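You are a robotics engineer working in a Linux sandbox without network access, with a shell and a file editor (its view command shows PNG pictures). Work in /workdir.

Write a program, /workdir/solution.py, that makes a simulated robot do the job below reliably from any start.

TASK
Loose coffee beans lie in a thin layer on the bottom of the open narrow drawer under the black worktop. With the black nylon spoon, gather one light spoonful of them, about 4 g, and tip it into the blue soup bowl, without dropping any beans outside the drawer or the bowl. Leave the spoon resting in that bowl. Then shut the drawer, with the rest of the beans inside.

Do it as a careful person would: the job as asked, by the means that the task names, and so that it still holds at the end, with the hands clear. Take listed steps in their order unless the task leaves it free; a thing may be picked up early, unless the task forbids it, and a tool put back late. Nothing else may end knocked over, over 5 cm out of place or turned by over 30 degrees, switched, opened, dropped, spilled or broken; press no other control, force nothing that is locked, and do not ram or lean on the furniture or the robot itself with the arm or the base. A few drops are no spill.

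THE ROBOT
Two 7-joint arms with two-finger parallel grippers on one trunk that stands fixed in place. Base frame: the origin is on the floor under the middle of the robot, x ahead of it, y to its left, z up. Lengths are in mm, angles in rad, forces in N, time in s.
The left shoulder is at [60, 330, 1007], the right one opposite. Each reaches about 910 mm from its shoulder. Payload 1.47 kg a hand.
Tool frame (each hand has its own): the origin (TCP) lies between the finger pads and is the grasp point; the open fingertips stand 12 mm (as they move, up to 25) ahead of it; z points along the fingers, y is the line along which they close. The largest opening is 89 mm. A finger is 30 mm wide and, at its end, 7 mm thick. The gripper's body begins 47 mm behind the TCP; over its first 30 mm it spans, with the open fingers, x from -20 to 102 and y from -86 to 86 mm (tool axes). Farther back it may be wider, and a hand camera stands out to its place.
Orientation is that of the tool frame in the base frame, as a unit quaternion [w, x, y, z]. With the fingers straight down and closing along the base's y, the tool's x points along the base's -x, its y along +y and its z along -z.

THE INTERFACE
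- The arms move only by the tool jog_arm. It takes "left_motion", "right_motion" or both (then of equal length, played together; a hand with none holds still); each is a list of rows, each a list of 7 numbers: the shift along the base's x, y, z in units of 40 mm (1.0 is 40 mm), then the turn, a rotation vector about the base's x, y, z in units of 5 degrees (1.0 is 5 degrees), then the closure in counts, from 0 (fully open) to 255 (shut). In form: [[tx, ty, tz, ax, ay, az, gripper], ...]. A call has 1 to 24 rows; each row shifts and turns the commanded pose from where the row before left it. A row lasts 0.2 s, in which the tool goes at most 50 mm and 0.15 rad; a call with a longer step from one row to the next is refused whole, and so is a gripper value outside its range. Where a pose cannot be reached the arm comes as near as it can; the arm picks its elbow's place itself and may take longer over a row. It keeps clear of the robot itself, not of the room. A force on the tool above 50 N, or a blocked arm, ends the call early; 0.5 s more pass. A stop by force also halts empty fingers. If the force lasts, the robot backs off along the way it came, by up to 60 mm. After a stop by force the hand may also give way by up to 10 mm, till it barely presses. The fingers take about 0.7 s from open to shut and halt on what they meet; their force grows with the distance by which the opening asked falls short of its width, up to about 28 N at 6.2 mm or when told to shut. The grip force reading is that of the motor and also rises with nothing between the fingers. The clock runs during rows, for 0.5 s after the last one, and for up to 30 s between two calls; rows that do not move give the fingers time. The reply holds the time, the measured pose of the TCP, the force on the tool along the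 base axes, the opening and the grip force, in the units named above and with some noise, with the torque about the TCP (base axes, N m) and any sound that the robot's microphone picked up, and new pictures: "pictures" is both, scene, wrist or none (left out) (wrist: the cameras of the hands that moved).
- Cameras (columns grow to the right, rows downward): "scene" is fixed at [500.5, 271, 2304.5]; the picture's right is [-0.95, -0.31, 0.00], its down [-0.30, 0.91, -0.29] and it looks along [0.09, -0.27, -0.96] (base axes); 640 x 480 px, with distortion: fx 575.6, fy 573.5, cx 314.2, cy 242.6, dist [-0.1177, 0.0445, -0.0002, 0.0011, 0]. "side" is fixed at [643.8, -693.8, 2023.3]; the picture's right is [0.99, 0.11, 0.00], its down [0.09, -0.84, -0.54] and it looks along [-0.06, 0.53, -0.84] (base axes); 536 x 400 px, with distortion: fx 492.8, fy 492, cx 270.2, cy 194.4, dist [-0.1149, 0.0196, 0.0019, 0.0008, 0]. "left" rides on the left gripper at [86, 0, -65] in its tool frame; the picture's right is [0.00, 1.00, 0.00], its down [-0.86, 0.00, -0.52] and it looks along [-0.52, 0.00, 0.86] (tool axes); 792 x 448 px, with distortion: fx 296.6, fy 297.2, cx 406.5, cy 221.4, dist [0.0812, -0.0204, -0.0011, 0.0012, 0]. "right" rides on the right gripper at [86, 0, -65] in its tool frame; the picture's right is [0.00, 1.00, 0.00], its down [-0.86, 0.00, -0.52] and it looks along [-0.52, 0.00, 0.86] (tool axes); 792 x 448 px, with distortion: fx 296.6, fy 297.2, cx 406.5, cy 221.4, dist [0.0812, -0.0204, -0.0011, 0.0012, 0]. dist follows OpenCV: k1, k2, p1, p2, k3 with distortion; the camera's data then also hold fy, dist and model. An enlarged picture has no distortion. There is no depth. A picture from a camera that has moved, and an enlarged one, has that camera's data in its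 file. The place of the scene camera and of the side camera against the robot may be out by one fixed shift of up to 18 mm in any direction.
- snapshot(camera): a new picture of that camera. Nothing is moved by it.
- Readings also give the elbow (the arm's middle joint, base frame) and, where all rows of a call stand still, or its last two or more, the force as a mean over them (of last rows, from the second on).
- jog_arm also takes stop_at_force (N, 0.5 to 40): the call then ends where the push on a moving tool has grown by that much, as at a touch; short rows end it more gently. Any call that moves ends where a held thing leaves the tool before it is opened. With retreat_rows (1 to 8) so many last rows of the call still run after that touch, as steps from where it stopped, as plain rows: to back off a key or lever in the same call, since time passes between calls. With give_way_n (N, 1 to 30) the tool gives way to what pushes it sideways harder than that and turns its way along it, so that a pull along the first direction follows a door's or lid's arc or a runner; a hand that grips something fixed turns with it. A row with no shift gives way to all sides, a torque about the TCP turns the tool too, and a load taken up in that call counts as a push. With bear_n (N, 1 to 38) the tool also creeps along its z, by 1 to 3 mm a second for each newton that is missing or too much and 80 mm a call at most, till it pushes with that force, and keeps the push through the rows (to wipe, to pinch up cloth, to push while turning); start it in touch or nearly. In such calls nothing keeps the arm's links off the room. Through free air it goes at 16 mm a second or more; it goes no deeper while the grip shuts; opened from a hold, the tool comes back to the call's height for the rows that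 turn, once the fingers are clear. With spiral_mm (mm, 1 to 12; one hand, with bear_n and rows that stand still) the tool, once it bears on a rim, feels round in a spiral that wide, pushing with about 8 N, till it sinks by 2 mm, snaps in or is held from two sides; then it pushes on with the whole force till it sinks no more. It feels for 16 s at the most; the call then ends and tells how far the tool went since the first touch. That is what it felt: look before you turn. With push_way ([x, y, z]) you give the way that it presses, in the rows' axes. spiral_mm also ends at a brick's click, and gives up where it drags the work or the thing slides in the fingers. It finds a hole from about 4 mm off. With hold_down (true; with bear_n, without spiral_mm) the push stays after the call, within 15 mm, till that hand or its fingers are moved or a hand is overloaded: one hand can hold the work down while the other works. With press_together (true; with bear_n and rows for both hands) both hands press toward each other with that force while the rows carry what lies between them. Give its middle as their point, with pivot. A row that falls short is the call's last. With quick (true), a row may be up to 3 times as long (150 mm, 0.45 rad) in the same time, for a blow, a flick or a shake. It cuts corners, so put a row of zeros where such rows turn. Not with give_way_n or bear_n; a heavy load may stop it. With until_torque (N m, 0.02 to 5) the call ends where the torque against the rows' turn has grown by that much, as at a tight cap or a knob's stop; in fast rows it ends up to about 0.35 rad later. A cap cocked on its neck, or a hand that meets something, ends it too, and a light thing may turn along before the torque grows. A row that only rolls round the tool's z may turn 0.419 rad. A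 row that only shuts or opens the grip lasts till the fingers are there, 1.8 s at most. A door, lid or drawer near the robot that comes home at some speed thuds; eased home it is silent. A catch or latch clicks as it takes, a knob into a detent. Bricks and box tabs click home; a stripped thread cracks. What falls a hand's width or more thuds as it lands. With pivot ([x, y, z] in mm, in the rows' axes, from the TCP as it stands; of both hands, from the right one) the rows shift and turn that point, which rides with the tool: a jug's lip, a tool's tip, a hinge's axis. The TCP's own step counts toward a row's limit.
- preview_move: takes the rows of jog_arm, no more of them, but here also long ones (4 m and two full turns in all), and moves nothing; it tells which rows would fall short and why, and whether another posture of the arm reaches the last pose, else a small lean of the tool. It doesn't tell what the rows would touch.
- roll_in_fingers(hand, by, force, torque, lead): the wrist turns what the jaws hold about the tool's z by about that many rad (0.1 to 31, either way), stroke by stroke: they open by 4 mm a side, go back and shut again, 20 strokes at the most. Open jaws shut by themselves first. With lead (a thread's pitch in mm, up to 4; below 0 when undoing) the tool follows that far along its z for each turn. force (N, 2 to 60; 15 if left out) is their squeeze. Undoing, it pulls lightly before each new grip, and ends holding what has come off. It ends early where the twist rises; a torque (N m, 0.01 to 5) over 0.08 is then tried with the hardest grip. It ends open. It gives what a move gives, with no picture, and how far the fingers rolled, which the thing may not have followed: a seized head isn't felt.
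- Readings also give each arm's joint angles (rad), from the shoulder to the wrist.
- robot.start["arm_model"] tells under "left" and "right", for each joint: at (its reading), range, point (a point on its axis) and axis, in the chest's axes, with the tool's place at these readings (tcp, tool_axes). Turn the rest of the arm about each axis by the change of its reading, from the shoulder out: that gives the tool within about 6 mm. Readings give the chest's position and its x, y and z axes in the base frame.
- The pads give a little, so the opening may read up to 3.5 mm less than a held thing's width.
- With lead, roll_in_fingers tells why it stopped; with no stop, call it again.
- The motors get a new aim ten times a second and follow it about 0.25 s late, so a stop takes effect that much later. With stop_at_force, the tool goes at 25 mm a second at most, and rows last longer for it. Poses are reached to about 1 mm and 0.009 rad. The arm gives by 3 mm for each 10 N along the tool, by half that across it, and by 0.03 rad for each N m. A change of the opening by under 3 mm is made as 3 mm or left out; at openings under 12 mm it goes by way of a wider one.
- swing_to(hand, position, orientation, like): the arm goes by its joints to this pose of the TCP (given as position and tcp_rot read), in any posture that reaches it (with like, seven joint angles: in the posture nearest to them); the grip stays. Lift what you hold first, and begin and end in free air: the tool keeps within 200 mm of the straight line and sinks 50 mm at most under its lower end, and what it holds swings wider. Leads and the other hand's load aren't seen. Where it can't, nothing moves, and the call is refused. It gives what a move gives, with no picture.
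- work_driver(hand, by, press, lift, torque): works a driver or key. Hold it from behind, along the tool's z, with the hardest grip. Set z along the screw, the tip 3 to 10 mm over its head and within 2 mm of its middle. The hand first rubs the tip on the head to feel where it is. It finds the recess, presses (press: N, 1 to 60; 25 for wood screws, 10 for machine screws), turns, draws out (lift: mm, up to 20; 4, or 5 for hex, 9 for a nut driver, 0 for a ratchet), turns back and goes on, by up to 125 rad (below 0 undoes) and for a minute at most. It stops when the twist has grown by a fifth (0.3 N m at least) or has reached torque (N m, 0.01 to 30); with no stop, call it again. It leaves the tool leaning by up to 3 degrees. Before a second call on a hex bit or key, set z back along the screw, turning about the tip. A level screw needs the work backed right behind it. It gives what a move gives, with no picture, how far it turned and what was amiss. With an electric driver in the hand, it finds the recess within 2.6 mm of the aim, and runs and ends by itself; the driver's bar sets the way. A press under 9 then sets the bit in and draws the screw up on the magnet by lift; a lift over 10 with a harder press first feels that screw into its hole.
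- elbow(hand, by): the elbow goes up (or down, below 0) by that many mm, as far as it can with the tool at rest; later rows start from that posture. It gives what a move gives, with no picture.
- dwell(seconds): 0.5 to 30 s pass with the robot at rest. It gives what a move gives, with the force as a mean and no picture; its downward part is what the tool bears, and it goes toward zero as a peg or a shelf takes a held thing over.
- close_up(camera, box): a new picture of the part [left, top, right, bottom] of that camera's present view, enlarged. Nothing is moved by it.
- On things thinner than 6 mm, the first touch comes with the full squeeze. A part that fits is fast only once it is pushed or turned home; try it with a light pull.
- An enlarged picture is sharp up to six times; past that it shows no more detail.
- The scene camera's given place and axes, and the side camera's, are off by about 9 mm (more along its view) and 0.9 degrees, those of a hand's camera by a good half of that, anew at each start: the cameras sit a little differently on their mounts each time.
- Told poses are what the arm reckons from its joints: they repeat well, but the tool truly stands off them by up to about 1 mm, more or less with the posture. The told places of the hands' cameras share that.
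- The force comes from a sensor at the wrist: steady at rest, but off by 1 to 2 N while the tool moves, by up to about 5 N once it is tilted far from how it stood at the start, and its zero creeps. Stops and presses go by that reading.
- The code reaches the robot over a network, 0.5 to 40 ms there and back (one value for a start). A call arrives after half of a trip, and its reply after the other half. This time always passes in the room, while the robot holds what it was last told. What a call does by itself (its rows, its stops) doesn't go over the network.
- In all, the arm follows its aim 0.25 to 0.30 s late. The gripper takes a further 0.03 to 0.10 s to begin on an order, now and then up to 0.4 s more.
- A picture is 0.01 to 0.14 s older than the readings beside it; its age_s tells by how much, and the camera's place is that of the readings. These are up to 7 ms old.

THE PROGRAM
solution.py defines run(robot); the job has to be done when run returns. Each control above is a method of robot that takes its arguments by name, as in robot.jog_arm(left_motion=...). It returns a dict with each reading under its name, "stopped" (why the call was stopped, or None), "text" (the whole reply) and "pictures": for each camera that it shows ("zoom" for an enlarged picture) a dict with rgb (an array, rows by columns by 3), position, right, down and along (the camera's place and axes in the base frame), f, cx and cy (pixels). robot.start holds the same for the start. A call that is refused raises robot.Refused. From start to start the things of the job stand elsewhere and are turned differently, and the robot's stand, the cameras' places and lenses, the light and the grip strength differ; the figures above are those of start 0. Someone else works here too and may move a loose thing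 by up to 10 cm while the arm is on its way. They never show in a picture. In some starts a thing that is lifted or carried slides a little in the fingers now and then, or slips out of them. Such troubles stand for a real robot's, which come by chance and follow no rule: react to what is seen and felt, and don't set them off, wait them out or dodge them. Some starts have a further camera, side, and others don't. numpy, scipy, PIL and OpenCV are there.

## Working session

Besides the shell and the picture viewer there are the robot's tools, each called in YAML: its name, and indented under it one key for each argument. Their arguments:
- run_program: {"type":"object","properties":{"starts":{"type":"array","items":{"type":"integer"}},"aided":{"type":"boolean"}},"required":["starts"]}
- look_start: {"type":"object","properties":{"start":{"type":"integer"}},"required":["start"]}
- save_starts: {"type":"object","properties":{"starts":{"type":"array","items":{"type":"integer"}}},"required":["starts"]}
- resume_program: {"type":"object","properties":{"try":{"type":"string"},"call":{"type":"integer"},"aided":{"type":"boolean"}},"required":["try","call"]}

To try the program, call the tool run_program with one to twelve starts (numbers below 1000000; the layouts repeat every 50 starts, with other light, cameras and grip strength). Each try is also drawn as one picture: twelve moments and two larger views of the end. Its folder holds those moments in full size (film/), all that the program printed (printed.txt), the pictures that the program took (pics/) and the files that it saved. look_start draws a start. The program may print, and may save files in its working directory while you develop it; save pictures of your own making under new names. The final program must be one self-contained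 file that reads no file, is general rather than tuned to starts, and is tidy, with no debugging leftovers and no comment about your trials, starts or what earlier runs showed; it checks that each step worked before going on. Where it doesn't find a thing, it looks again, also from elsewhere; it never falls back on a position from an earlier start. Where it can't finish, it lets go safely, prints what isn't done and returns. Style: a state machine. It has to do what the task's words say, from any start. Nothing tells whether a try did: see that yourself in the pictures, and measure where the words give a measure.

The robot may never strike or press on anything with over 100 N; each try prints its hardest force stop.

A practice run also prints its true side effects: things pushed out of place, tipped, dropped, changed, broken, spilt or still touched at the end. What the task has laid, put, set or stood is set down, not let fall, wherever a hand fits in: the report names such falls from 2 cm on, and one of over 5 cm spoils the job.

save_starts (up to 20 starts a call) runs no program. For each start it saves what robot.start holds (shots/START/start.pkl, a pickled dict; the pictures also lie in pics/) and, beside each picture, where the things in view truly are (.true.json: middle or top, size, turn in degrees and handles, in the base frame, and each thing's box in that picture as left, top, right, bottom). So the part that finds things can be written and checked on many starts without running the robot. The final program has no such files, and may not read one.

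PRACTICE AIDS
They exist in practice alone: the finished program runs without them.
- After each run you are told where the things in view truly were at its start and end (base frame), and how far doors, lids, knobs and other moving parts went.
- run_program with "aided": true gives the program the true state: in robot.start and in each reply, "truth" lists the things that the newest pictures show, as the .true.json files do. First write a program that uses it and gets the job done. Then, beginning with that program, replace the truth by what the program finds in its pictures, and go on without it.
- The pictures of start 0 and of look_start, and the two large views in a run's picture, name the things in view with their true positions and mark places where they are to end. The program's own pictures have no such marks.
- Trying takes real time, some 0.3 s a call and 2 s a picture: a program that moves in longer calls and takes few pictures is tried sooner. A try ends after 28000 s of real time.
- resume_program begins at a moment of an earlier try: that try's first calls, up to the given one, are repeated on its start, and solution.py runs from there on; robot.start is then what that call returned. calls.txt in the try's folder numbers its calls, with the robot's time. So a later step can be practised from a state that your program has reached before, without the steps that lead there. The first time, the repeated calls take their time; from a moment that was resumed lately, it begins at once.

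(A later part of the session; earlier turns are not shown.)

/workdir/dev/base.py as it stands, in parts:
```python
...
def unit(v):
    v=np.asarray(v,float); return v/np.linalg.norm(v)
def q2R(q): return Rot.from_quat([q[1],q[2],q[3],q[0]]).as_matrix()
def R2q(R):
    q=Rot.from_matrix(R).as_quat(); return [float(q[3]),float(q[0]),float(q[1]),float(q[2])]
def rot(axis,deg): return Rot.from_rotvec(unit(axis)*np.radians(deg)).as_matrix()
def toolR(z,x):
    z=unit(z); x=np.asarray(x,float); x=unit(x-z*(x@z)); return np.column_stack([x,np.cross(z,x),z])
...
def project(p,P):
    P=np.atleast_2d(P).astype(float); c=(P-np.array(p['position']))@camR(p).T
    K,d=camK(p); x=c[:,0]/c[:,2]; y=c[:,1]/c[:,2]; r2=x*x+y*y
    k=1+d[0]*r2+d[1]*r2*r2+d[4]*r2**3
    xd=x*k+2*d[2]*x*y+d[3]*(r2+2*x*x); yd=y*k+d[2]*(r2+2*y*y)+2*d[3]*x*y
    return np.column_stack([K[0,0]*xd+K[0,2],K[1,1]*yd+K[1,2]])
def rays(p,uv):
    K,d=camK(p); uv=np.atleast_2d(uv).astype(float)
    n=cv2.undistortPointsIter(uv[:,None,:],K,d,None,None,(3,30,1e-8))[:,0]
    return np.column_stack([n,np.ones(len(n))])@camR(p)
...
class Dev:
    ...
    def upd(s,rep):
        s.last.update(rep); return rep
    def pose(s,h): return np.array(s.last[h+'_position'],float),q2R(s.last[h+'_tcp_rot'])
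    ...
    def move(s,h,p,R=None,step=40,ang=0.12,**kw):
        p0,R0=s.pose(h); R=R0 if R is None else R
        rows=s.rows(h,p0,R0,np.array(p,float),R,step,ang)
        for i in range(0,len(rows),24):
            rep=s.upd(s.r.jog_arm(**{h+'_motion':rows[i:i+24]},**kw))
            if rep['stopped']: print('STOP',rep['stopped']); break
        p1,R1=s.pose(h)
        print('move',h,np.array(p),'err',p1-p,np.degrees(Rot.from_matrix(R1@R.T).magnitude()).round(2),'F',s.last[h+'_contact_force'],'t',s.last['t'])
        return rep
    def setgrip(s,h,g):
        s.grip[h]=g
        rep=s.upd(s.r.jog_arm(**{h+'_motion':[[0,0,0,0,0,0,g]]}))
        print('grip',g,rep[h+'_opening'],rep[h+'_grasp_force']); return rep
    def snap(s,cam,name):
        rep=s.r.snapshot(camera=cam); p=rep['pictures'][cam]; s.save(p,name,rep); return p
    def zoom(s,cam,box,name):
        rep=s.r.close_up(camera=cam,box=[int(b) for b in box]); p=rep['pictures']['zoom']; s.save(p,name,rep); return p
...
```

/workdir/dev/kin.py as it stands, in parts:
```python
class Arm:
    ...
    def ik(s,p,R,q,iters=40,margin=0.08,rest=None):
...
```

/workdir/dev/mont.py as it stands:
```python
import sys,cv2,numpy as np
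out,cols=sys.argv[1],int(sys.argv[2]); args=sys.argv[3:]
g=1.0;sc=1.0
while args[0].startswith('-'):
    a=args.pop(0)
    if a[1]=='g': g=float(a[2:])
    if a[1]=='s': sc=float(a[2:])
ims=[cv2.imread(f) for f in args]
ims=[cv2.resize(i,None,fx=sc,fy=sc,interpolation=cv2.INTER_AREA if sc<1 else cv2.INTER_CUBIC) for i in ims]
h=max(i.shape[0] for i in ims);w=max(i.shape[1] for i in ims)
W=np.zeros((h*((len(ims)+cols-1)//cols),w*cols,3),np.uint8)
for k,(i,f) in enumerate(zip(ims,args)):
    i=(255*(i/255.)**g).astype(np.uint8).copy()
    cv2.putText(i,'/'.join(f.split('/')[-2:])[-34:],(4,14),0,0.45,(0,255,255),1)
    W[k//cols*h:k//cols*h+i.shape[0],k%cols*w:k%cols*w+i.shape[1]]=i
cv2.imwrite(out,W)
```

```bash
cd /workdir && cat >> dev/base.py <<'E'
def spoonR(az,pitch,roll=0):
    return rot([0,0,1],az)@rot([0,1,0],pitch)@rot([1,0,0],roll)
def grasp(alpha):
    a=np.radians(alpha); return toolR([np.cos(a),0,-np.sin(a)],[np.sin(a),0,np.cos(a)])
def lookpose(cam,target,up=(0,0,1)):
    al=unit(np.array(target,float)-cam); u=np.array(up,float); dn=-unit(u-al*(u@al)); rt=np.cross(dn,al)
    C=np.column_stack([rt,dn,al]); T=np.column_stack([[0,1,0],[-.8558,0,-.5173],[-.5173,0,.8558]])
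    R=C@T.T; return np.array(cam)-R@[86,0,-65],R
def zoomat(D,cam,p,P,w,name):
    uv=project(p,P)[0]; H,W=p['rgb'].shape[:2]; h=w*H/W
    l=np.clip(uv[0]-w/2,0,W-w); t=np.clip(uv[1]-h/2,0,H-h)
    return D.zoom(cam,[l,t,l+w,t+h],name)
def swing(D,h,p,R,like=None):
    kw={} if like is None else dict(like=[float(x) for x in like])
    rep=D.upd(D.r.swing_to(hand=h,position=[float(x) for x in p],orientation=R2q(R),**kw))
    print('swing',h,p,D.pose(h)[0]-p,rep['stopped'],rep[h+'_joint angles'],rep['t']); return rep
def things(rep): return {t['name']:t for t in rep['truth']}
E
cat > dev/e2.py <<'E'
def run(robot):
    D=Dev(robot); T=things(robot.start); A={h:Arm(robot.start,h) for h in('left','right')}
    sp=T['nylon spoon']; az=sp['yaw']+90; S=spoonR(az,0); c=np.array(sp['centre']); d=S[:,0]
    t0=time.time()
    R=S@grasp(45); g=c-50*d; g[2]=915
    p=g-7*d+[0,0,28.2]
    q,e=A['left'].ik(p+[0,0,120],R,[0,.3,0,1.3,0,.8,0]); print(q,e)
    swing(D,'left',p+[0,0,120],R,q[0])
    P=D.snap('left','a1'); zoomat(D,'left',P,c,400,'a1z')
    pv=robot.preview_move(left_motion=[[0,0,-2,0,0,0,0],[10,0,0,0,0,0,0]]); print(pv)
    D.move('left',c-30*d+[0,0,70],S@grasp(59))
    P=D.snap('left','a2'); zoomat(D,'left',P,c+60*d,400,'a2z')
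    D.move('left',p+[0,0,30],R)
    D.setgrip('left',150)
    P=D.snap('left','a3')
    # observer
    cam=np.array([600,-60,1010.]); pr,Rr=lookpose(cam,g,(0,0,-1))
    cam=np.array([640,-40,1100.]); pr,Rr=lookpose(cam,g,(0,0,1))
    D.move('left',p+[0,0,6],R)
    rep=D.move('left',p-[0,0,8],R,step=1,stop_at_force=3); print(rep['text'])
    print('touch',D.pose('left')[0]-p)
    D.move('left',D.pose('left')[0]+[0,0,1.0],R)
    P=D.snap('left','a4')
    D.setgrip('left',255)
    P=D.snap('left','a5'); print(D.last['text'])
    D.move('left',D.pose('left')[0]+[0,0,60],R,step=15)
    P=D.snap('left','a6'); print(P['truth'] if 'truth' in P else D.last['truth'])
    print('wall',time.time()-t0)
E
cat dev/base.py dev/kin.py dev/e2.py > solution.py
```

```text
(no output)
```

run_program:
  starts: [6]
  aided: true

```text
start 6: the program ran to its end; ended at 17 s after 18 calls; force stops 0; side effects: pan spoon is still touched; picture: runs/003_start6/film.png
truly, at the start (base frame, mm): nylon spoon middle [781.0, 243.0, 919.0], turned -42.0 degrees; narrow cabinet drawer middle [427.0, -95.0, 767.0], slid to 420.0 (shut 0.0, open 430.0); soup bowl middle [757.0, -125.0, 943.0], turned 139.0 degrees
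truly, at the end (base frame, mm): nylon spoon middle [781.0, 242.0, 978.0], turned -42.0 degrees; narrow cabinet drawer middle [427.0, -95.0, 767.0], slid to 420.0 (shut 0.0, open 430.0); soup bowl middle [757.0, -125.0, 943.0], turned 139.0 degrees; dishwasher cycle button middle [579.0, 193.0, 812.0], slid to -0.0 (shut 0.0, open 2.0); dishwasher dry button middle [581.0, 163.0, 805.0], slid to -0.0 (shut 0.0, open 2.0); dishwasher start button middle [584.0, 129.0, 805.0], slid to -0.0 (shut 0.0, open 2.0); sea salt canister middle [986.0, 34.0, 1023.0], turned -127.0 degrees; cooking spray can middle [999.0, -64.0, 1021.0], turned -125.0 degrees; peppercorn jar middle [1067.0, 24.0, 985.0], turned -85.0 degrees; foil box lid middle [1118.0, 154.0, 990.0], turned to 58.0 degrees (shut 0.0, open 130.0); foil box middle [1111.0, 143.0, 941.0], turned -32.0 degrees; foil roll middle [1113.0, 147.0, 936.0], turned -32.0 degrees; spray can cap middle [999.0, -64.0, 1144.0], turned -125.0 degrees; oil bottle middle [995.0, -158.0, 1021.0], turned -75.0 degrees
truly, parts that move: narrow cabinet drawer slides from 0 (shut) to 430 (open) mm: 420 at the start, 420 to 420 on the way, 420 at the end; dishwasher cycle button slides from 0 (shut) to 2 (open) mm: -0 at the start, -0 to -0 on the way, -0 at the end; dishwasher dry button slides from 0 (shut) to 2 (open) mm: -0 at the start, -0 to -0 on the way, -0 at the end; dishwasher start button slides from 0 (shut) to 2 (open) mm: -0 at the start, -0 to -0 on the way, -0 at the end; foil box lid turns from 0 (shut) to 130 (open) degrees: 58 at the start, 58 to 58 on the way, 58 at the end; sign slider slides from 0 (shut) to 88 (open) mm: -0 at the start, -0 to -0 on the way, -0 at the end
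12, -2.269]
chest position: [-0.0, -0.2, 1006.9]
chest axes: [[1.0, 0.0, 0.0], [0.0, 1.0, 0.0], [0.0, 0.0, 1.0]]
move left [ 743.4  201.  1004.1] err [-0.3 -0.3 -0.8] 0.16 F [0.8, -0.1, 0.0] t 16.9
[{'name': 'nylon spoon', 'centre': [781.0, 242.0, 978.0], 'size': [50.0, 200.0, 8.0], 'yaw': -42.0, 'tilt': 0, 'foot_top_z': [974.0, 982.0]}, {'name': 'narrow cabinet drawer', 'centre': [427.0, -95.0, 767.0], 'handles': [[211.0, -113.0, 788.0]], 'moves': 'slides', 'axis': [-1.0, -0.08, 0.0], 'now': 420.0, 'shut_open': [0.0, 430.0]}, {'name': 'soup bowl', 'centre': [757.0, -125.0, 943.0], 'size': [160.0, 156.0, 56.0], 'yaw': 139.0, 'tilt': 0, 'foot_top_z': [915.0, 971.0]}, {'name': 'dishwasher cycle button', 'centre': [579.0, 193.0, 812.0], 'handles': [[577.0, 193.0, 812.0]], 'moves': 'slides', 'axis': [1.0, 0.08, 0.0], 'now': -0.0, 'shut_open': [0.0, 2.0]}, {'name': 'dishwasher dry button', 'centre': [581.0, 163.0, 805.0], 'handles': [[579.0, 163.0, 805.0]], 'moves': 'slides', 'axis': [1.0, 0.08, 0.0], 'now': -0.0, 'shut_open': [0.0, 2.0]}, {'name': 'dishwasher start button', 'centre': [584.0, 129.0, 805.0], 'handles': [[582.0, 129.0, 805.0]], 'moves': 'slides', 'axis': [1.0, 0.08, 0.0], 'now': -0.0, 'shut_open': [0.0, 2.0]}, {'name': 'sea salt canister', 'centre': [986.0, 34.0, 1023.0], 'size': [70.0, 70.0, 216.0], 'yaw': -127.0, 'tilt': 0, 'foot_top_z': [915.0, 1131.0]}, {'name': 'cooking spray can', 'centre': [999.0, -64.0, 1021.0], 'size': [63.0, 63.0, 212.0], 'yaw': -125.0, 'tilt': 0, 'foot_top_z': [915.0, 1127.0]}, {'name': 'peppercorn jar', 'centre': [1067.0, 24.0, 985.0], 'size': [44.0, 44.0, 140.0], 'yaw': -85.0, 'tilt': 0, 'foot_top_z': [915.0, 1055.0]}, {'name': 'foil box lid', 'centre': [1118.0, 154.0, 990.0], 'handles': [[1111.0, 143.0, 1012.0]], 'moves': 'turns',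 'axis': [-0.85, 0.53, 0.0], 'pivot': [1125.0, 165.0, 968.0], 'now': 58.0, 'shut_open': [0.0, 130.0]}, {'name': 'foil box', 'centre': [1111.0, 143.0, 941.0], 'size': [310.0, 52.0, 52.0], 'yaw': -32.0, 'tilt': 0, 'foot_top_z': [915.0, 967.0]}, {'name': 'foil roll', 'centre': [1113.0, 147.0, 936.0], 'size': [298.0, 38.0, 38.0], 'yaw': -32.0, 'tilt': 14, 'foot_top_z': [913.0, 960.0]}, {'name': 'spray can cap', 'centre': [999.0, -64.0, 1144.0], 'size': [58.0, 58.0, 42.0], 'yaw': -125.0, 'tilt': 0, 'foot_top_z': [1123.0, 1165.0]}, {'name': 'oil bottle', 'centre': [995.0, -158.0, 1021.0], 'size': [72.0, 72.0, 213.0], 'yaw': -75.0, 'tilt': 0, 'foot_top_z': [915.0, 1128.0]}]
wall 58.77552819252014
```

```bash
cd /workdir; R=runs/003_start6; grep -v "^\[{" $R/printed.txt | grep -v "^right\|^chest" | cut -c1-900; python3 dev/mont.py pics/a.png 2 -g0.7 $R/a1.png $R/a1z.png $R/a2.png $R/a2z.png $R/a4.png $R/a6.png
```

```text
[[ 0.55  0.56 -0.23  1.24 -0.68  1.13  1.43]] [0.]
swing left [ 742.86  200.64 1063.2 ] [-0.26  0.96  0.  ] None [0.55, 0.555, -0.236, 1.248, -0.67, 1.127, 1.431] 3.2
{'stopped': None, 'text': 'left hand would fall short: row 2 (row 2: the arm is stretched; short by 306.0 mm and 0.0 rad; no clear posture reaches the last pose from here)', 'left hand would fall short': 'row 2 (row 2: the arm is stretched; short by 306.0 mm and 0.0 rad; no clear posture reaches the last pose from here)', 'truth': [{'name': 'nylon spoon', 'centre': [781.0, 243.0, 919.0], 'size': [50.0, 200.0, 8.0], 'yaw': -42.0, 'tilt': 0, 'foot_top_z': [915.0, 923.0]}, {'name': 'narrow cabinet drawer', 'centre': [427.0, -95.0, 767.0], 'handles': [[211.0, -113.0, 788.0]], 'moves': 'slides', 'axis': [-1.0, -0.08, 0.0], 'now': 420.0, 'shut_open': [0.0, 430.0]}, {'name': 'soup bowl', 'centre': [757.0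, -125.0, 943.0], 'size': [160.0, 156.0, 56.0], 'yaw': 139.0, 'tilt': 0, 'foot_top_z': [915.0, 971.0]}, {'name': 'sea salt canister', 'centre': [986.0, 34.0, 1023.0], 'size': [70.0, 70.0, 216.0]
move left [760.93 220.71 989.  ] err [ 0.17 -1.31  1.1 ] 0.13 F [0.3, -0.4, 0.7] t 5.1
move left [742.86 200.64 973.2 ] err [-0.26  0.36 -1.6 ] 0.16 F [0.6, 0.4, 0.0] t 7.1
grip 150 37.2 0.0
move left [742.86 200.64 949.2 ] err [ 0.44 -0.24  2.4 ] 0.19 F [0.3, -0.2, 0.5] t 9.9
STOP stopped in row 12 (left hand): the force on the tool changed by as much as was asked; the commanded pose now lies on the row's line, as far along as the tool got
move left [742.86 200.64 935.2 ] err [ 0.54 -0.34  8.2 ] 0.35 F [0.7, 0.1, 1.1] t 12.9
t: 12.9
left_position: [743.4, 200.3, 943.4]
left_tcp_rot: [-0.155, 0.845, 0.373, 0.35]
left_contact_force: [0.7, 0.1, 1.1]
left_torque: [0.0, 0.08, 0.04]
left_opening: 37.2
left_grasp_force: 0.0
left_joint angles: [0.574, 0.637, -0.279, 1.442, -0.735, 0.908, 1.62]
left_elbow: [248.0, 224.9, 1212.1]
left joints allow a turn about the tool's z of: [4.712, -2.269]
stopped in row 12 (left hand): the force on the tool changed by as much as was asked; the commanded pose now lies on the row's line, as far along as the tool got
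touch [ 0.54 -0.34  0.2 ]
move left [743.4 200.3 944.4] err [-0.3  0.6 -1. ] 0.21 F [0.1, -0.4, 0.5] t 14.4
grip 255 13.5 28.4
t: 15.6
left_position: [743.4, 201.0, 944.1]
left_tcp_rot: [-0.157, 0.844, 0.377, 0.349]
left_contact_force: [0.0, 0.2, 1.5]
left_mean force: [-0.1, -0.03, 1.1]
left_torque: [0.0, 0.01, 0.01]
left_opening: 13.5
left_grasp_force: 28.4
left_joint angles: [0.576, 0.641, -0.281, 1.436, -0.731, 0.916, 1.623]
left_elbow: [249.0, 225.0, 1212.0]
left joints allow a turn about the tool's z of: [4.712, -2.269]
move left [ 743.4  201.  1004.1] err [-0.3 -0.3 -0.8] 0.16 F [0.8, -0.1, 0.0] t 16.9
wall 58.77552819252014
```

View /workdir/pics/a.png

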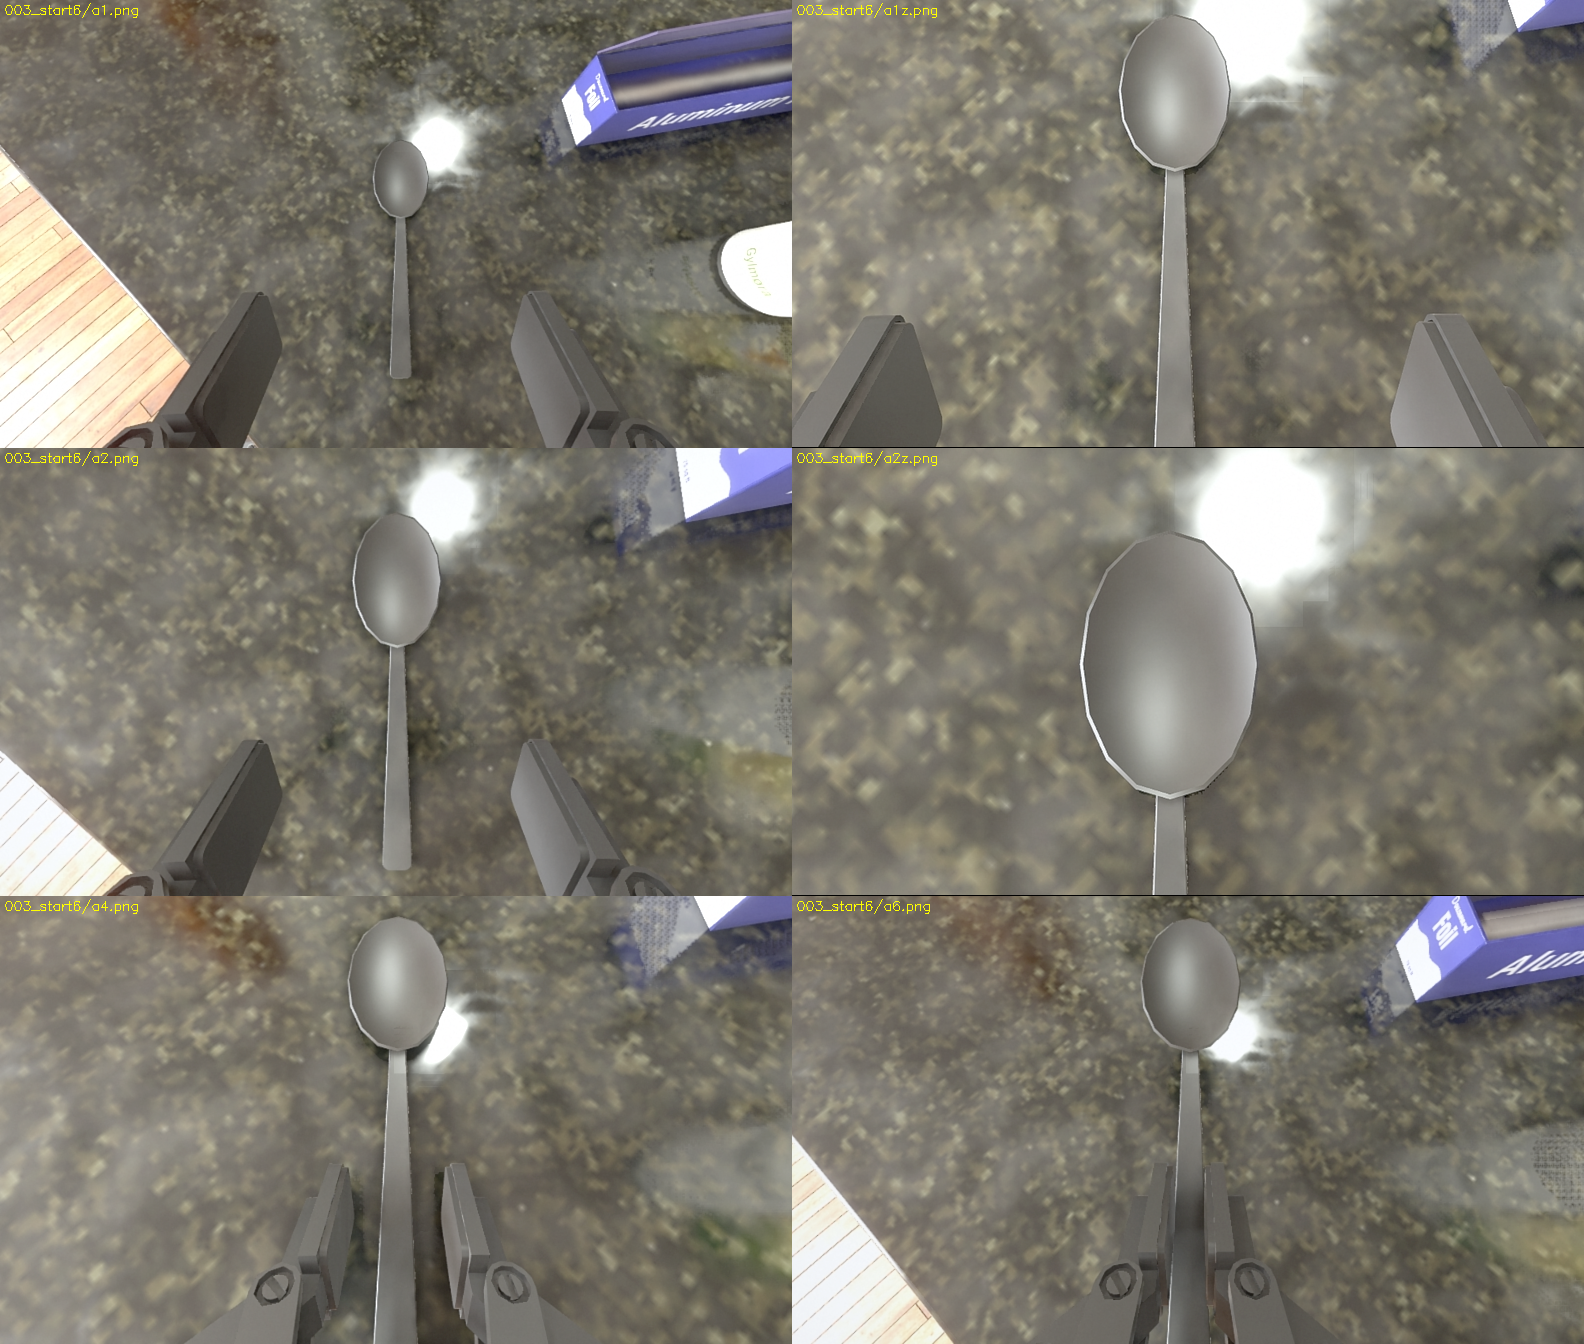

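```bash
cd /workdir && cat > dev/m4.py <<'E'
exec(open('dev/base.py').read())
L=lambda n:pickle.load(open(f'runs/003_start6/{n}.pkl','rb'))
S=spoonR(48,0); c=np.array([781,243,915.])
ims=[]
for n,z in(('a1z',8),('a2',8),('a2z',8),('a4',8)):
    p=L(n); u,v=np.meshgrid(np.arange(-110,110,1/6),np.arange(32,-32,-1/6))
    P=c+u.ravel()[:,None]*S[:,0]+v.ravel()[:,None]*S[:,1]+[0,0,z]
    uv=project(p,P).reshape(*u.shape,2).astype(np.float32)
    im=cv2.remap(p['rgb'],uv[...,0],uv[...,1],cv2.INTER_CUBIC)[...,::-1].copy()
    for x in range(-100,101,10): cv2.line(im,((x+110)*6,0),((x+110)*6,8),(0,255,255)); cv2.putText(im,str(x),((x+110)*6-10,20),0,.4,(0,255,255))
    for y in range(-30,31,10): cv2.line(im,(0,(32-y)*6),(8,(32-y)*6),(0,255,255))
    ims.append(im)
cv2.imwrite('pics/a.png',np.vstack(ims[1:3]))
p=pickle.load(open('runs/002_start0/s2z.pkl','rb')); print(p['position'])
S=spoonR(108,0); c=np.array([861,111,915.])
for n,uv,y in(('end near top',(132,285),8),('end near bot',(132,256),8),('neck top',(485,226),4.5),('neck bot',(485,204),4.5)):
  for sg in (1,):
    r=rays(p,[uv])[0]; o=p['position']; t=(y*sg-(o-c)@S[:,1])/(r@S[:,1]); print(n,(o+t*r-c)@S)
E
python3 dev/m4.py; cat runs/003_start6/calls.txt | tail -4
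cat > dev/patch.py <<'E'
import re
s=open('dev/base.py').read()
s=s.replace("p0,R0=s.pose(h); R=R0 if R is None else R\n        rows","p0,R0=s.cmd[h]; R=R0 if R is None else R; s.cmd[h]=(np.array(p,float),R)\n        rows")
s=s.replace("print('STOP',rep['stopped']); break","print('STOP',rep['stopped']); s.cmd[h]=s.pose(h); break")
s=s.replace("    print('swing',h","    D.cmd[h]=(np.array(p,float),R)\n    print('swing',h")
s=s.replace("'F',s.last[h+'_contact_force'],","'F',s.last[h+'_contact_force'],s.last[h+'_torque'],")
s=s.replace("    def setgrip(","""    def path(s,h,poses,**kw):
        rows=[]
        for p,R in poses:
            rows+=s.rows(h,*s.cmd[h],np.array(p,float),R,45,0.14); s.cmd[h]=(np.array(p,float),R)
        for i in range(0,len(rows),24):
            rep=s.upd(s.r.jog_arm(**{h+'_motion':rows[i:i+24]},**kw))
            if rep['stopped']: print('STOP',rep['stopped']); s.cmd[h]=s.pose(h); break
        p1,R1=s.pose(h)
        print('path',h,len(rows),np.array(p),'err',p1-p,np.degrees(Rot.from_matrix(R1@R.T).as_rotvec()).round(2),'F',s.last[h+'_contact_force'],s.last[h+'_torque'],'t',s.last['t'])
        return rep
    def setgrip(""")
open('dev/base.py','w').write(s)
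E
python3 dev/patch.py
```

```text
[727.8 146.1 963.9]
end near top [-91.58   8.     9.85]
end near bot [-93.2    8.     0.44]
neck top [24.47  4.5  10.24]
neck bot [24.65  4.5   5.43]
15 15.6 s jog_arm
16 15.6 s snapshot
17 16.9 s jog_arm
18 16.9 s snapshot
```

View /workdir/pics/a.png

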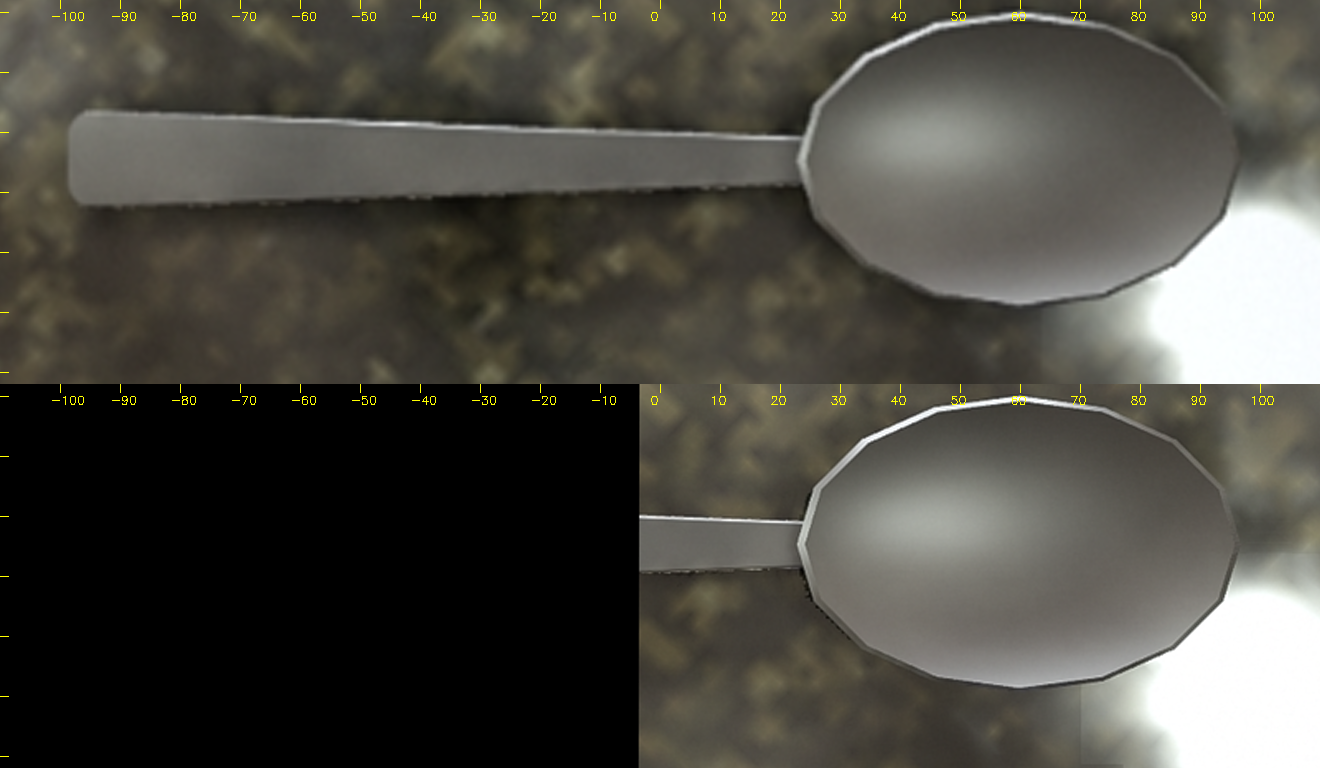

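```bash
cd /workdir && cat > dev/e3.py <<'E'
def run(robot):
    D=Dev(robot); D.grip['left']=255; T=things(robot.start)
    H=np.array([211,-113,0.]); a=unit([216,18,0]); l=np.array([-a[1],a[0],0]); az=np.degrees(np.arctan2(a[1],a[0]))
    S0=spoonR(48,0); tip0=np.array([781,243,923.])+100*S0[:,0]; p0=np.array([743.4,201,944.1]); R0=q2R([-0.157,0.844,0.377,0.349])
    off=S0.T@(p0-tip0); G=S0.T@R0; print(off,G)
    def tool(s,t,z,pitch,roll=0,daz=0):
        S=spoonR(az+daz,pitch,roll); return H+s*a+t*l+[0,0,z]+S@off,S@G
    t0=time.time()
    D.move('right',[330,-420,1230])
    cam=H+330*a-210*l+[0,0,1060]; pr,Rr=lookpose(cam,H+260*a+[0,0,750],(0,0,1)); print(pr,Rr)
    pr,Rr=lookpose(cam,H+260*a+[0,0,750],(0,-1,0))
    print(robot.preview_move(right_motion=D.rows('right',*D.cmd['right'],pr,Rr))['text'])
    D.move('right',pr,Rr)
    D.move('left',*tool(330,150,1010,15))
    D.move('left',*tool(230,0,900,22))
    D.move('left',*tool(230,0,775,22),step=25)
    P=D.snap('left','f0'); Q=D.snap('right','r0')
    for z in range(760,735,-3):
        D.move('left',*tool(230,0,z,22),step=3)
        rep=D.upd(robot.dwell(seconds=0.5)); print(z,rep['left_contact_force'],rep.get('left_mean force'),rep['left_torque'],things(rep).get('nylon spoon'))
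        D.zoom('left',[256,0,556,170],f'f{z}')
    zoomat(D,'right',Q,H+200*a+[0,0,750],200,'r1')
    print('wall',time.time()-t0)
E
cat dev/base.py dev/kin.py dev/e3.py > solution.py
```

```text
(no output)
```

resume_program:
  try: "003_start6"
  call: 18
  aided: true

```text
start 6: the program ran to its end; ended at 45 s after 36 calls; force stops 0; side effects: pan spoon is still touched; picture: runs/004_start6/film.png
truly, at the start (base frame, mm): nylon spoon middle [781.0, 243.0, 919.0], turned -42.0 degrees; narrow cabinet drawer middle [427.0, -95.0, 767.0], slid to 420.0 (shut 0.0, open 430.0); soup bowl middle [757.0, -125.0, 943.0], turned 139.0 degrees
truly, at the end (base frame, mm): nylon spoon middle [347.0, -106.0, 779.0], turned -86.0 degrees; narrow cabinet drawer middle [427.0, -95.0, 767.0], slid to 420.9 (shut 0.0, open 430.0); soup bowl middle [757.0, -125.0, 943.0], turned 139.0 degrees; front left burner knob middle [610.0, -421.0, 842.0], turned to 0.0 degrees (shut 0.0, open 200.0); back left burner knob middle [616.0, -497.0, 842.0], turned to 0.0 degrees (shut 0.0, open 200.0); dishwasher start button middle [584.0, 129.0, 805.0], slid to -0.0 (shut 0.0, open 2.0); dishwasher dry button middle [581.0, 163.0, 805.0], slid to -0.0 (shut 0.0, open 2.0); dishwasher cycle button middle [579.0, 193.0, 812.0], slid to -0.0 (shut 0.0, open 2.0)
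truly, parts that move: narrow cabinet drawer slides from 0 (shut) to 430 (open) mm: 420 at the start, 420 to 420.9 on the way, 420.9 at the end; dishwasher cycle button slides from 0 (shut) to 2 (open) mm: -0 at the start, -0 to -0 on the way, -0 at the end; dishwasher dry button slides from 0 (shut) to 2 (open) mm: -0 at the start, -0 to -0 on the way, -0 at the end; dishwasher start button slides from 0 (shut) to 2 (open) mm: -0 at the start, -0 to -0 on the way, -0 at the end; foil box lid turns from 0 (shut) to 130 (open) degrees: 58 at the start, 58 to 58 on the way, 58 at the end; sign slider slides from 0 (shut) to 88 (open) mm: -0 at the start, -0 to -0 on the way, -0 at the end; front left burner knob turns from 0 (shut) to 200 (open) degrees: 0 at the start, 0 to 0 on the way, 0 at the end; back left burner knob turns from 0 (shut) to 200 (open) degrees: 0 at the start, 0 to 0 on the way, 0 at the end
 left [ 303.61 -105.44  835.14] err [ 0.39 -0.16  1.36] 0.39 F [0.1, -0.5, 0.3] [0.04, 0.02, 0.05] t 32.1
757 [0.6, -0.6, 0.5] [0.34, -0.6, 0.36] [0.04, 0.05, 0.06] {'name': 'nylon spoon', 'centre': [346.0, -102.0, 793.0], 'size': [50.0, 200.0, 8.0], 'yaw': -85.0, 'tilt': 22, 'foot_top_z': [751.0, 834.0]}
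move left [ 303.61 -105.44  832.14] err [ 0.39 -0.46  1.66] 0.29 F [0.7, -0.1, 1.7] [0.07, 0.14, 0.03] t 33.9
754 [1.0, -0.3, 1.5] [0.95, -0.34, 1.49] [0.03, 0.14, 0.04] {'name': 'nylon spoon', 'centre': [345.0, -103.0, 786.0], 'size': [50.0, 200.0, 8.0], 'yaw': -85.0, 'tilt': 26, 'foot_top_z': [738.0, 834.0]}
move left [ 303.61 -105.44  829.14] err [ 0.89 -0.36  2.26] 0.47 F [1.2, -0.1, 3.5] [0.06, 0.11, 0.04] t 35.6
751 [1.3, -0.1, 3.2] [1.24, -0.14, 3.33] [0.06, 0.1, 0.03] {'name': 'nylon spoon', 'centre': [345.0, -103.0, 783.0], 'size': [50.0, 200.0, 8.0], 'yaw': -85.0, 'tilt': 28, 'foot_top_z': [732.0, 833.0]}
move left [ 303.61 -105.44  826.14] err [ 1.29 -1.16  4.46] 0.6 F [2.0, -0.3, 6.3] [0.07, 0.08, 0.04] t 37.4
748 [1.9, -0.3, 6.2] [1.95, -0.31, 6.19] [0.05, 0.07, 0.04] {'name': 'nylon spoon', 'centre': [344.0, -104.0, 781.0], 'size': [50.0, 200.0, 8.0], 'yaw': -86.0, 'tilt': 29, 'foot_top_z': [728.0, 833.0]}
move left [ 303.61 -105.44  823.14] err [ 1.99 -1.66  6.56] 0.74 F [2.1, 0.6, 9.5] [0.07, 0.04, 0.0] t 39.2
745 [2.3, 0.4, 9.1] [2.24, 0.5, 9.24] [0.07, 0.06, 0.02] {'name': 'nylon spoon', 'centre': [345.0, -105.0, 780.0], 'size': [50.0, 200.0, 8.0], 'yaw': -86.0, 'tilt': 30, 'foot_top_z': [726.0, 833.0]}
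move left [ 303.61 -105.44  820.14] err [ 2.59 -2.06  8.86] 0.8 F [2.5, 1.5, 13.6] [0.1, 0.0, 0.0] t 40.9
742 [2.6, 1.5, 13.5] [2.53, 1.62, 13.61] [0.1, 0.01, 0.01] {'name': 'nylon spoon', 'centre': [346.0, -105.0, 779.0], 'size': [50.0, 200.0, 8.0], 'yaw': -86.0, 'tilt': 30, 'foot_top_z': [726.0, 832.0]}
move left [ 303.61 -105.44  817.14] err [ 3.49 -2.96 10.96] 1.0 F [3.0, 2.1, 17.2] [0.1, -0.01, 0.02] t 42.7
739 [3.1, 2.1, 17.1] [3.01, 2.04, 17.17] [0.09, 0.02, 0.01] {'name': 'nylon spoon', 'centre': [347.0, -106.0, 779.0], 'size': [50.0, 200.0, 8.0], 'yaw': -86.0, 'tilt': 29, 'foot_top_z': [726.0, 832.0]}
move left [ 303.61 -105.44  814.14] err [ 3.39 -3.26 12.86] 1.0 F [3.1, 3.6, 19.7] [0.07, 0.04, -0.01] t 44.5
736 [3.2, 3.2, 19.5] [3.1, 3.29, 19.53] [0.09, 0.05, 0.0] {'name': 'nylon spoon', 'centre': [347.0, -106.0, 779.0], 'size': [50.0, 200.0, 8.0], 'yaw': -86.0, 'tilt': 29, 'foot_top_z': [726.0, 831.0]}
wall 162.59681820869446
```

```bash
cd /workdir && R=runs/004_start6; head -12 $R/printed.txt | cut -c1-300; python3 dev/mont.py pics/a.png 2 -g0.7 -s0.8 $R/f0.png $R/r0.png $R/f757.png $R/f736.png $R/r1.png $R/film/$(ls $R/film | tail -1); ls $R/film
```

```text
[-156.37   -0.16   21.1 ] [[ 0.71  0.    0.71]
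 [ 0.   -1.    0.  ]
 [ 0.71 -0.   -0.71]]
move right [ 330 -420 1230] err [-0.6  0.  -0.1] 0.11 F [-0.3, 0.5, 0.3] [-0.06, -0.05, -0.02] t 18.9
[ 547.2  -271.3   955.29] [[-0.16  0.92 -0.36]
 [ 0.36  0.39  0.84]
 [ 0.92  0.   -0.4 ]]
right hand would fall short: row 11, 12, 13, 14 (row 11: the arm would meet the robot's body; short by 11.0 mm and 0.052 rad; another posture of the arm reaches the last pose)
move right [ 540.16 -207.6   999.08] err [-51.56 -50.2   55.52] 22.13 F [0.1, 1.3, -1.0] [-0.15, 0.04, 0.02] t 21.6
move left [ 382.34   51.64 1070.85] err [-1.14  0.66 -0.45] 0.68 F [0.5, -0.2, -0.4] [0.02, 0.07, 0.03] t 24.1
move left [ 303.61 -105.44  978.14] err [1.09 1.14 0.16] 0.45 F [0.1, -0.1, -0.2] [0.01, 0.03, 0.02] t 26.4
move left [ 303.61 -105.44  853.14] err [0.99 0.54 0.46] 0.56 F [0.2, -0.2, -0.5] [0.02, 0.02, 0.03] t 28.0
00_0s.png
01_5s.png
02_5s.png
03_13s.png
04_19s.png
05_24s.png
06_24s.png
07_30s.png
08_36s.png
09_41s.png
10_41s.png
11_45s.png
```

View /workdir/pics/a.png

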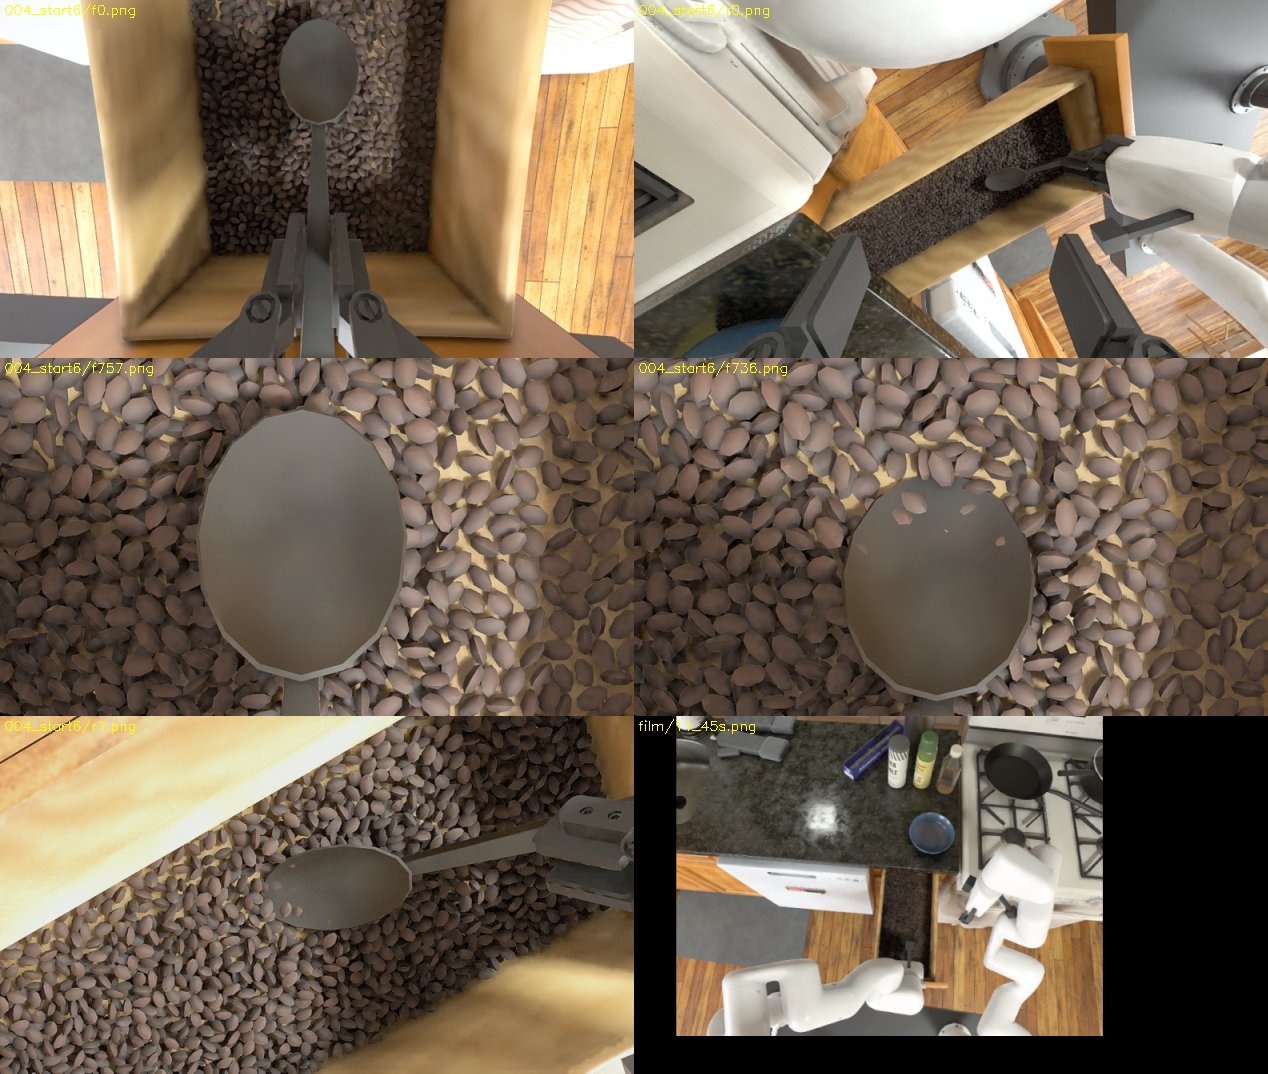

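```bash
cd /workdir && cat > dev/s6.py <<'E'
H=np.array([211,-113,0.]); a=unit([216,18,0]); l=np.array([-a[1],a[0],0]); az=np.degrees(np.arctan2(a[1],a[0]))
S0=spoonR(48,0); tip0=np.array([781,243,923.])+100*S0[:,0]; p0=np.array([743.4,201,944.1]); R0=q2R([-0.157,0.844,0.377,0.349])
off=S0.T@(p0-tip0); G=S0.T@R0
def tool(s,t,z,pitch,roll=0,daz=0):
    S=spoonR(az+daz,pitch,roll); return H+s*a+t*l+[0,0,z]+S@off,S@G
ZB=[256,0,556,170]
E
cat > dev/e3.py <<'E'
def run(robot):
    D=Dev(robot); D.grip['left']=255
    t0=time.time()
    D.move('right',[330,-420,1230])
    D.move('left',*tool(330,150,1010,15))
    D.move('left',*tool(280,0,900,30))
    D.move('left',*tool(280,0,765,30),step=25)
    D.zoom('left',ZB,'f765')
    for z in range(745,722,-3):
        D.move('left',*tool(280,0,z,30),step=4)
        rep=D.upd(robot.dwell(seconds=0.5)); t=things(rep).get('nylon spoon'); print(z,rep.get('left_mean force'),rep['left_torque'],t['centre'],t['tilt'],t['foot_top_z'])
        D.zoom('left',ZB,f'f{z}')
    print('wall',time.time()-t0)
E
cat dev/base.py dev/kin.py dev/s6.py dev/e3.py > solution.py
```

```text
(no output)
```

resume_program:
  try: "003_start6"
  call: 18
  aided: true

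```text
start 6: the program ran to its end; ended at 40 s after 29 calls; force stops 0; side effects: pan spoon is still touched; picture: runs/005_start6/film.png
truly, at the start (base frame, mm): nylon spoon middle [781.0, 243.0, 919.0], turned -42.0 degrees; narrow cabinet drawer middle [427.0, -95.0, 767.0], slid to 420.0 (shut 0.0, open 430.0); soup bowl middle [757.0, -125.0, 943.0], turned 139.0 degrees
truly, at the end (base frame, mm): nylon spoon middle [404.0, -98.0, 775.0], turned -85.0 degrees; narrow cabinet drawer middle [427.0, -95.0, 767.0], slid to 420.0 (shut 0.0, open 430.0); soup bowl middle [757.0, -125.0, 943.0], turned 139.0 degrees; dishwasher start button middle [584.0, 129.0, 805.0], slid to -0.0 (shut 0.0, open 2.0); dishwasher dry button middle [581.0, 163.0, 805.0], slid to -0.0 (shut 0.0, open 2.0); dishwasher cycle button middle [579.0, 193.0, 812.0], slid to -0.0 (shut 0.0, open 2.0); front left burner knob middle [610.0, -421.0, 842.0], turned to 0.0 degrees (shut 0.0, open 200.0); striped tea towel middle [564.0, -421.0, 609.0], its own corners [[545.0, -335.0, 416.0], [562.0, -506.0, 411.0], [575.0, -510.0, 473.0], [573.0, -334.0, 477.0]], 8% lying open
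truly, parts that move: narrow cabinet drawer slides from 0 (shut) to 430 (open) mm: 420 at the start, 420 to 420 on the way, 420 at the end; dishwasher cycle button slides from 0 (shut) to 2 (open) mm: -0 at the start, -0 to -0 on the way, -0 at the end; dishwasher dry button slides from 0 (shut) to 2 (open) mm: -0 at the start, -0 to -0 on the way, -0 at the end; dishwasher start button slides from 0 (shut) to 2 (open) mm: -0 at the start, -0 to -0 on the way, -0 at the end; foil box lid turns from 0 (shut) to 130 (open) degrees: 58 at the start, 58 to 58 on the way, 58 at the end; front left burner knob turns from 0 (shut) to 200 (open) degrees: 0 at the start, 0 to 0 on the way, 0 at the end
move right [ 330 -420 1230] err [-1.   0.2 -0.1] 0.16 F [0.1, 0.5, -0.1] [-0.05, 0.02, -0.01] t 18.9
move left [ 382.34   51.64 1070.85] err [-0.34 -0.44 -1.25] 0.49 F [0.3, 0.0, -0.1] [-0.01, 0.06, 0.03] t 21.5
move left [ 365.61 -100.28  996.46] err [-0.11 -0.52 -1.06] 0.31 F [0.2, -0.3, -0.6] [0.03, 0.04, 0.02] t 23.2
move left [ 365.61 -100.28  861.46] err [ 0.19 -0.02 -1.06] 0.37 F [-0.1, -0.3, 0.0] [0.03, 0.0, 0.02] t 24.9
move left [ 365.61 -100.28  841.46] err [-0.01  0.38 -0.66] 0.35 F [0.2, -0.3, 0.0] [0.04, 0.04, 0.03] t 26.5
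745 [0.15, -0.22, -0.17] [0.03, 0.03, 0.03] [402.0, -97.0, 792.0] 30 [739.0, 845.0]
move left [ 365.61 -100.28  838.46] err [ 0.19 -0.02 -0.56] 0.35 F [-0.2, -0.1, 0.1] [0.01, -0.04, 0.02] t 28.3
742 [-0.18, 0.0, 0.11] [0.0, -0.04, 0.01] [402.0, -97.0, 789.0] 30 [736.0, 842.0]
move left [ 365.61 -100.28  835.46] err [ 0.29 -0.32 -0.56] 0.46 F [0.1, -0.1, 0.7] [0.02, -0.04, 0.02] t 30.0
739 [-0.01, -0.19, 0.48] [0.02, -0.05, 0.01] [402.0, -98.0, 786.0] 30 [733.0, 839.0]
move left [ 365.61 -100.28  832.46] err [ 0.19 -0.12 -0.46] 0.5 F [-0.2, -0.1, 0.6] [0.01, -0.11, 0.02] t 31.8
736 [-0.03, -0.11, 0.44] [0.01, -0.08, 0.02] [402.0, -98.0, 784.0] 29 [732.0, 836.0]
move left [ 365.61 -100.28  829.46] err [ 0.19 -0.12 -0.66] 0.5 F [0.3, -0.3, 0.6] [0.05, -0.06, 0.03] t 33.6
733 [0.21, -0.26, 0.33] [0.05, -0.05, 0.03] [403.0, -98.0, 781.0] 28 [731.0, 832.0]
move left [ 365.61 -100.28  826.46] err [ 0.39 -0.12 -0.36] 0.46 F [0.2, -0.1, 0.6] [0.02, -0.06, 0.02] t 35.3
730 [0.17, -0.06, 0.44] [0.01, -0.06, 0.02] [403.0, -98.0, 779.0] 27 [730.0, 828.0]
move left [ 365.61 -100.28  823.46] err [ 0.29 -0.32  0.04] 0.46 F [0.3, -0.2, 0.6] [0.03, -0.03, 0.02] t 37.1
727 [0.33, -0.13, 0.6] [0.02, -0.04, 0.02] [404.0, -98.0, 777.0] 26 [730.0, 825.0]
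move left [ 365.61 -100.28  820.46] err [ 0.49 -0.42 -0.26] 0.46 F [0.4, -0.1, 0.4] [0.02, -0.02, 0.02] t 38.9
724 [0.38, -0.07, 0.23] [0.0, -0.02, 0.01] [404.0, -98.0, 775.0] 25 [730.0, 821.0]
wall 120.05408549308777
```

```bash
cd /workdir && R=runs/005_start6; head -8 $R/printed.txt | cut -c1-200; head -30 $R/calls.txt | tail -14; python3 dev/mont.py pics/a.png 3 -g0.7 -s0.6 $R/f765.png $R/f745.png $R/f739.png $R/f733.png $R/f727.png $R/f724.png
```

```text
move right [ 330 -420 1230] err [-1.   0.2 -0.1] 0.16 F [0.1, 0.5, -0.1] [-0.05, 0.02, -0.01] t 18.9
move left [ 382.34   51.64 1070.85] err [-0.34 -0.44 -1.25] 0.49 F [0.3, 0.0, -0.1] [-0.01, 0.06, 0.03] t 21.5
move left [ 365.61 -100.28  996.46] err [-0.11 -0.52 -1.06] 0.31 F [0.2, -0.3, -0.6] [0.03, 0.04, 0.02] t 23.2
move left [ 365.61 -100.28  861.46] err [ 0.19 -0.02 -1.06] 0.37 F [-0.1, -0.3, 0.0] [0.03, 0.0, 0.02] t 24.9
move left [ 365.61 -100.28  841.46] err [-0.01  0.38 -0.66] 0.35 F [0.2, -0.3, 0.0] [0.04, 0.04, 0.03] t 26.5
745 [0.15, -0.22, -0.17] [0.03, 0.03, 0.03] [402.0, -97.0, 792.0] 30 [739.0, 845.0]
move left [ 365.61 -100.28  838.46] err [ 0.19 -0.02 -0.56] 0.35 F [-0.2, -0.1, 0.1] [0.01, -0.04, 0.02] t 28.3
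742 [-0.18, 0.0, 0.11] [0.0, -0.04, 0.01] [402.0, -97.0, 789.0] 30 [736.0, 842.0]
17 16.9 s jog_arm
18 16.9 s snapshot
19 18.9 s jog_arm
20 21.5 s jog_arm
21 23.2 s jog_arm
22 24.9 s jog_arm
23 24.9 s close_up
24 26.5 s jog_arm
25 27.5 s dwell
26 27.5 s close_up
27 28.3 s jog_arm
28 29.3 s dwell
29 29.3 s close_up
30 30.0 s jog_arm
```

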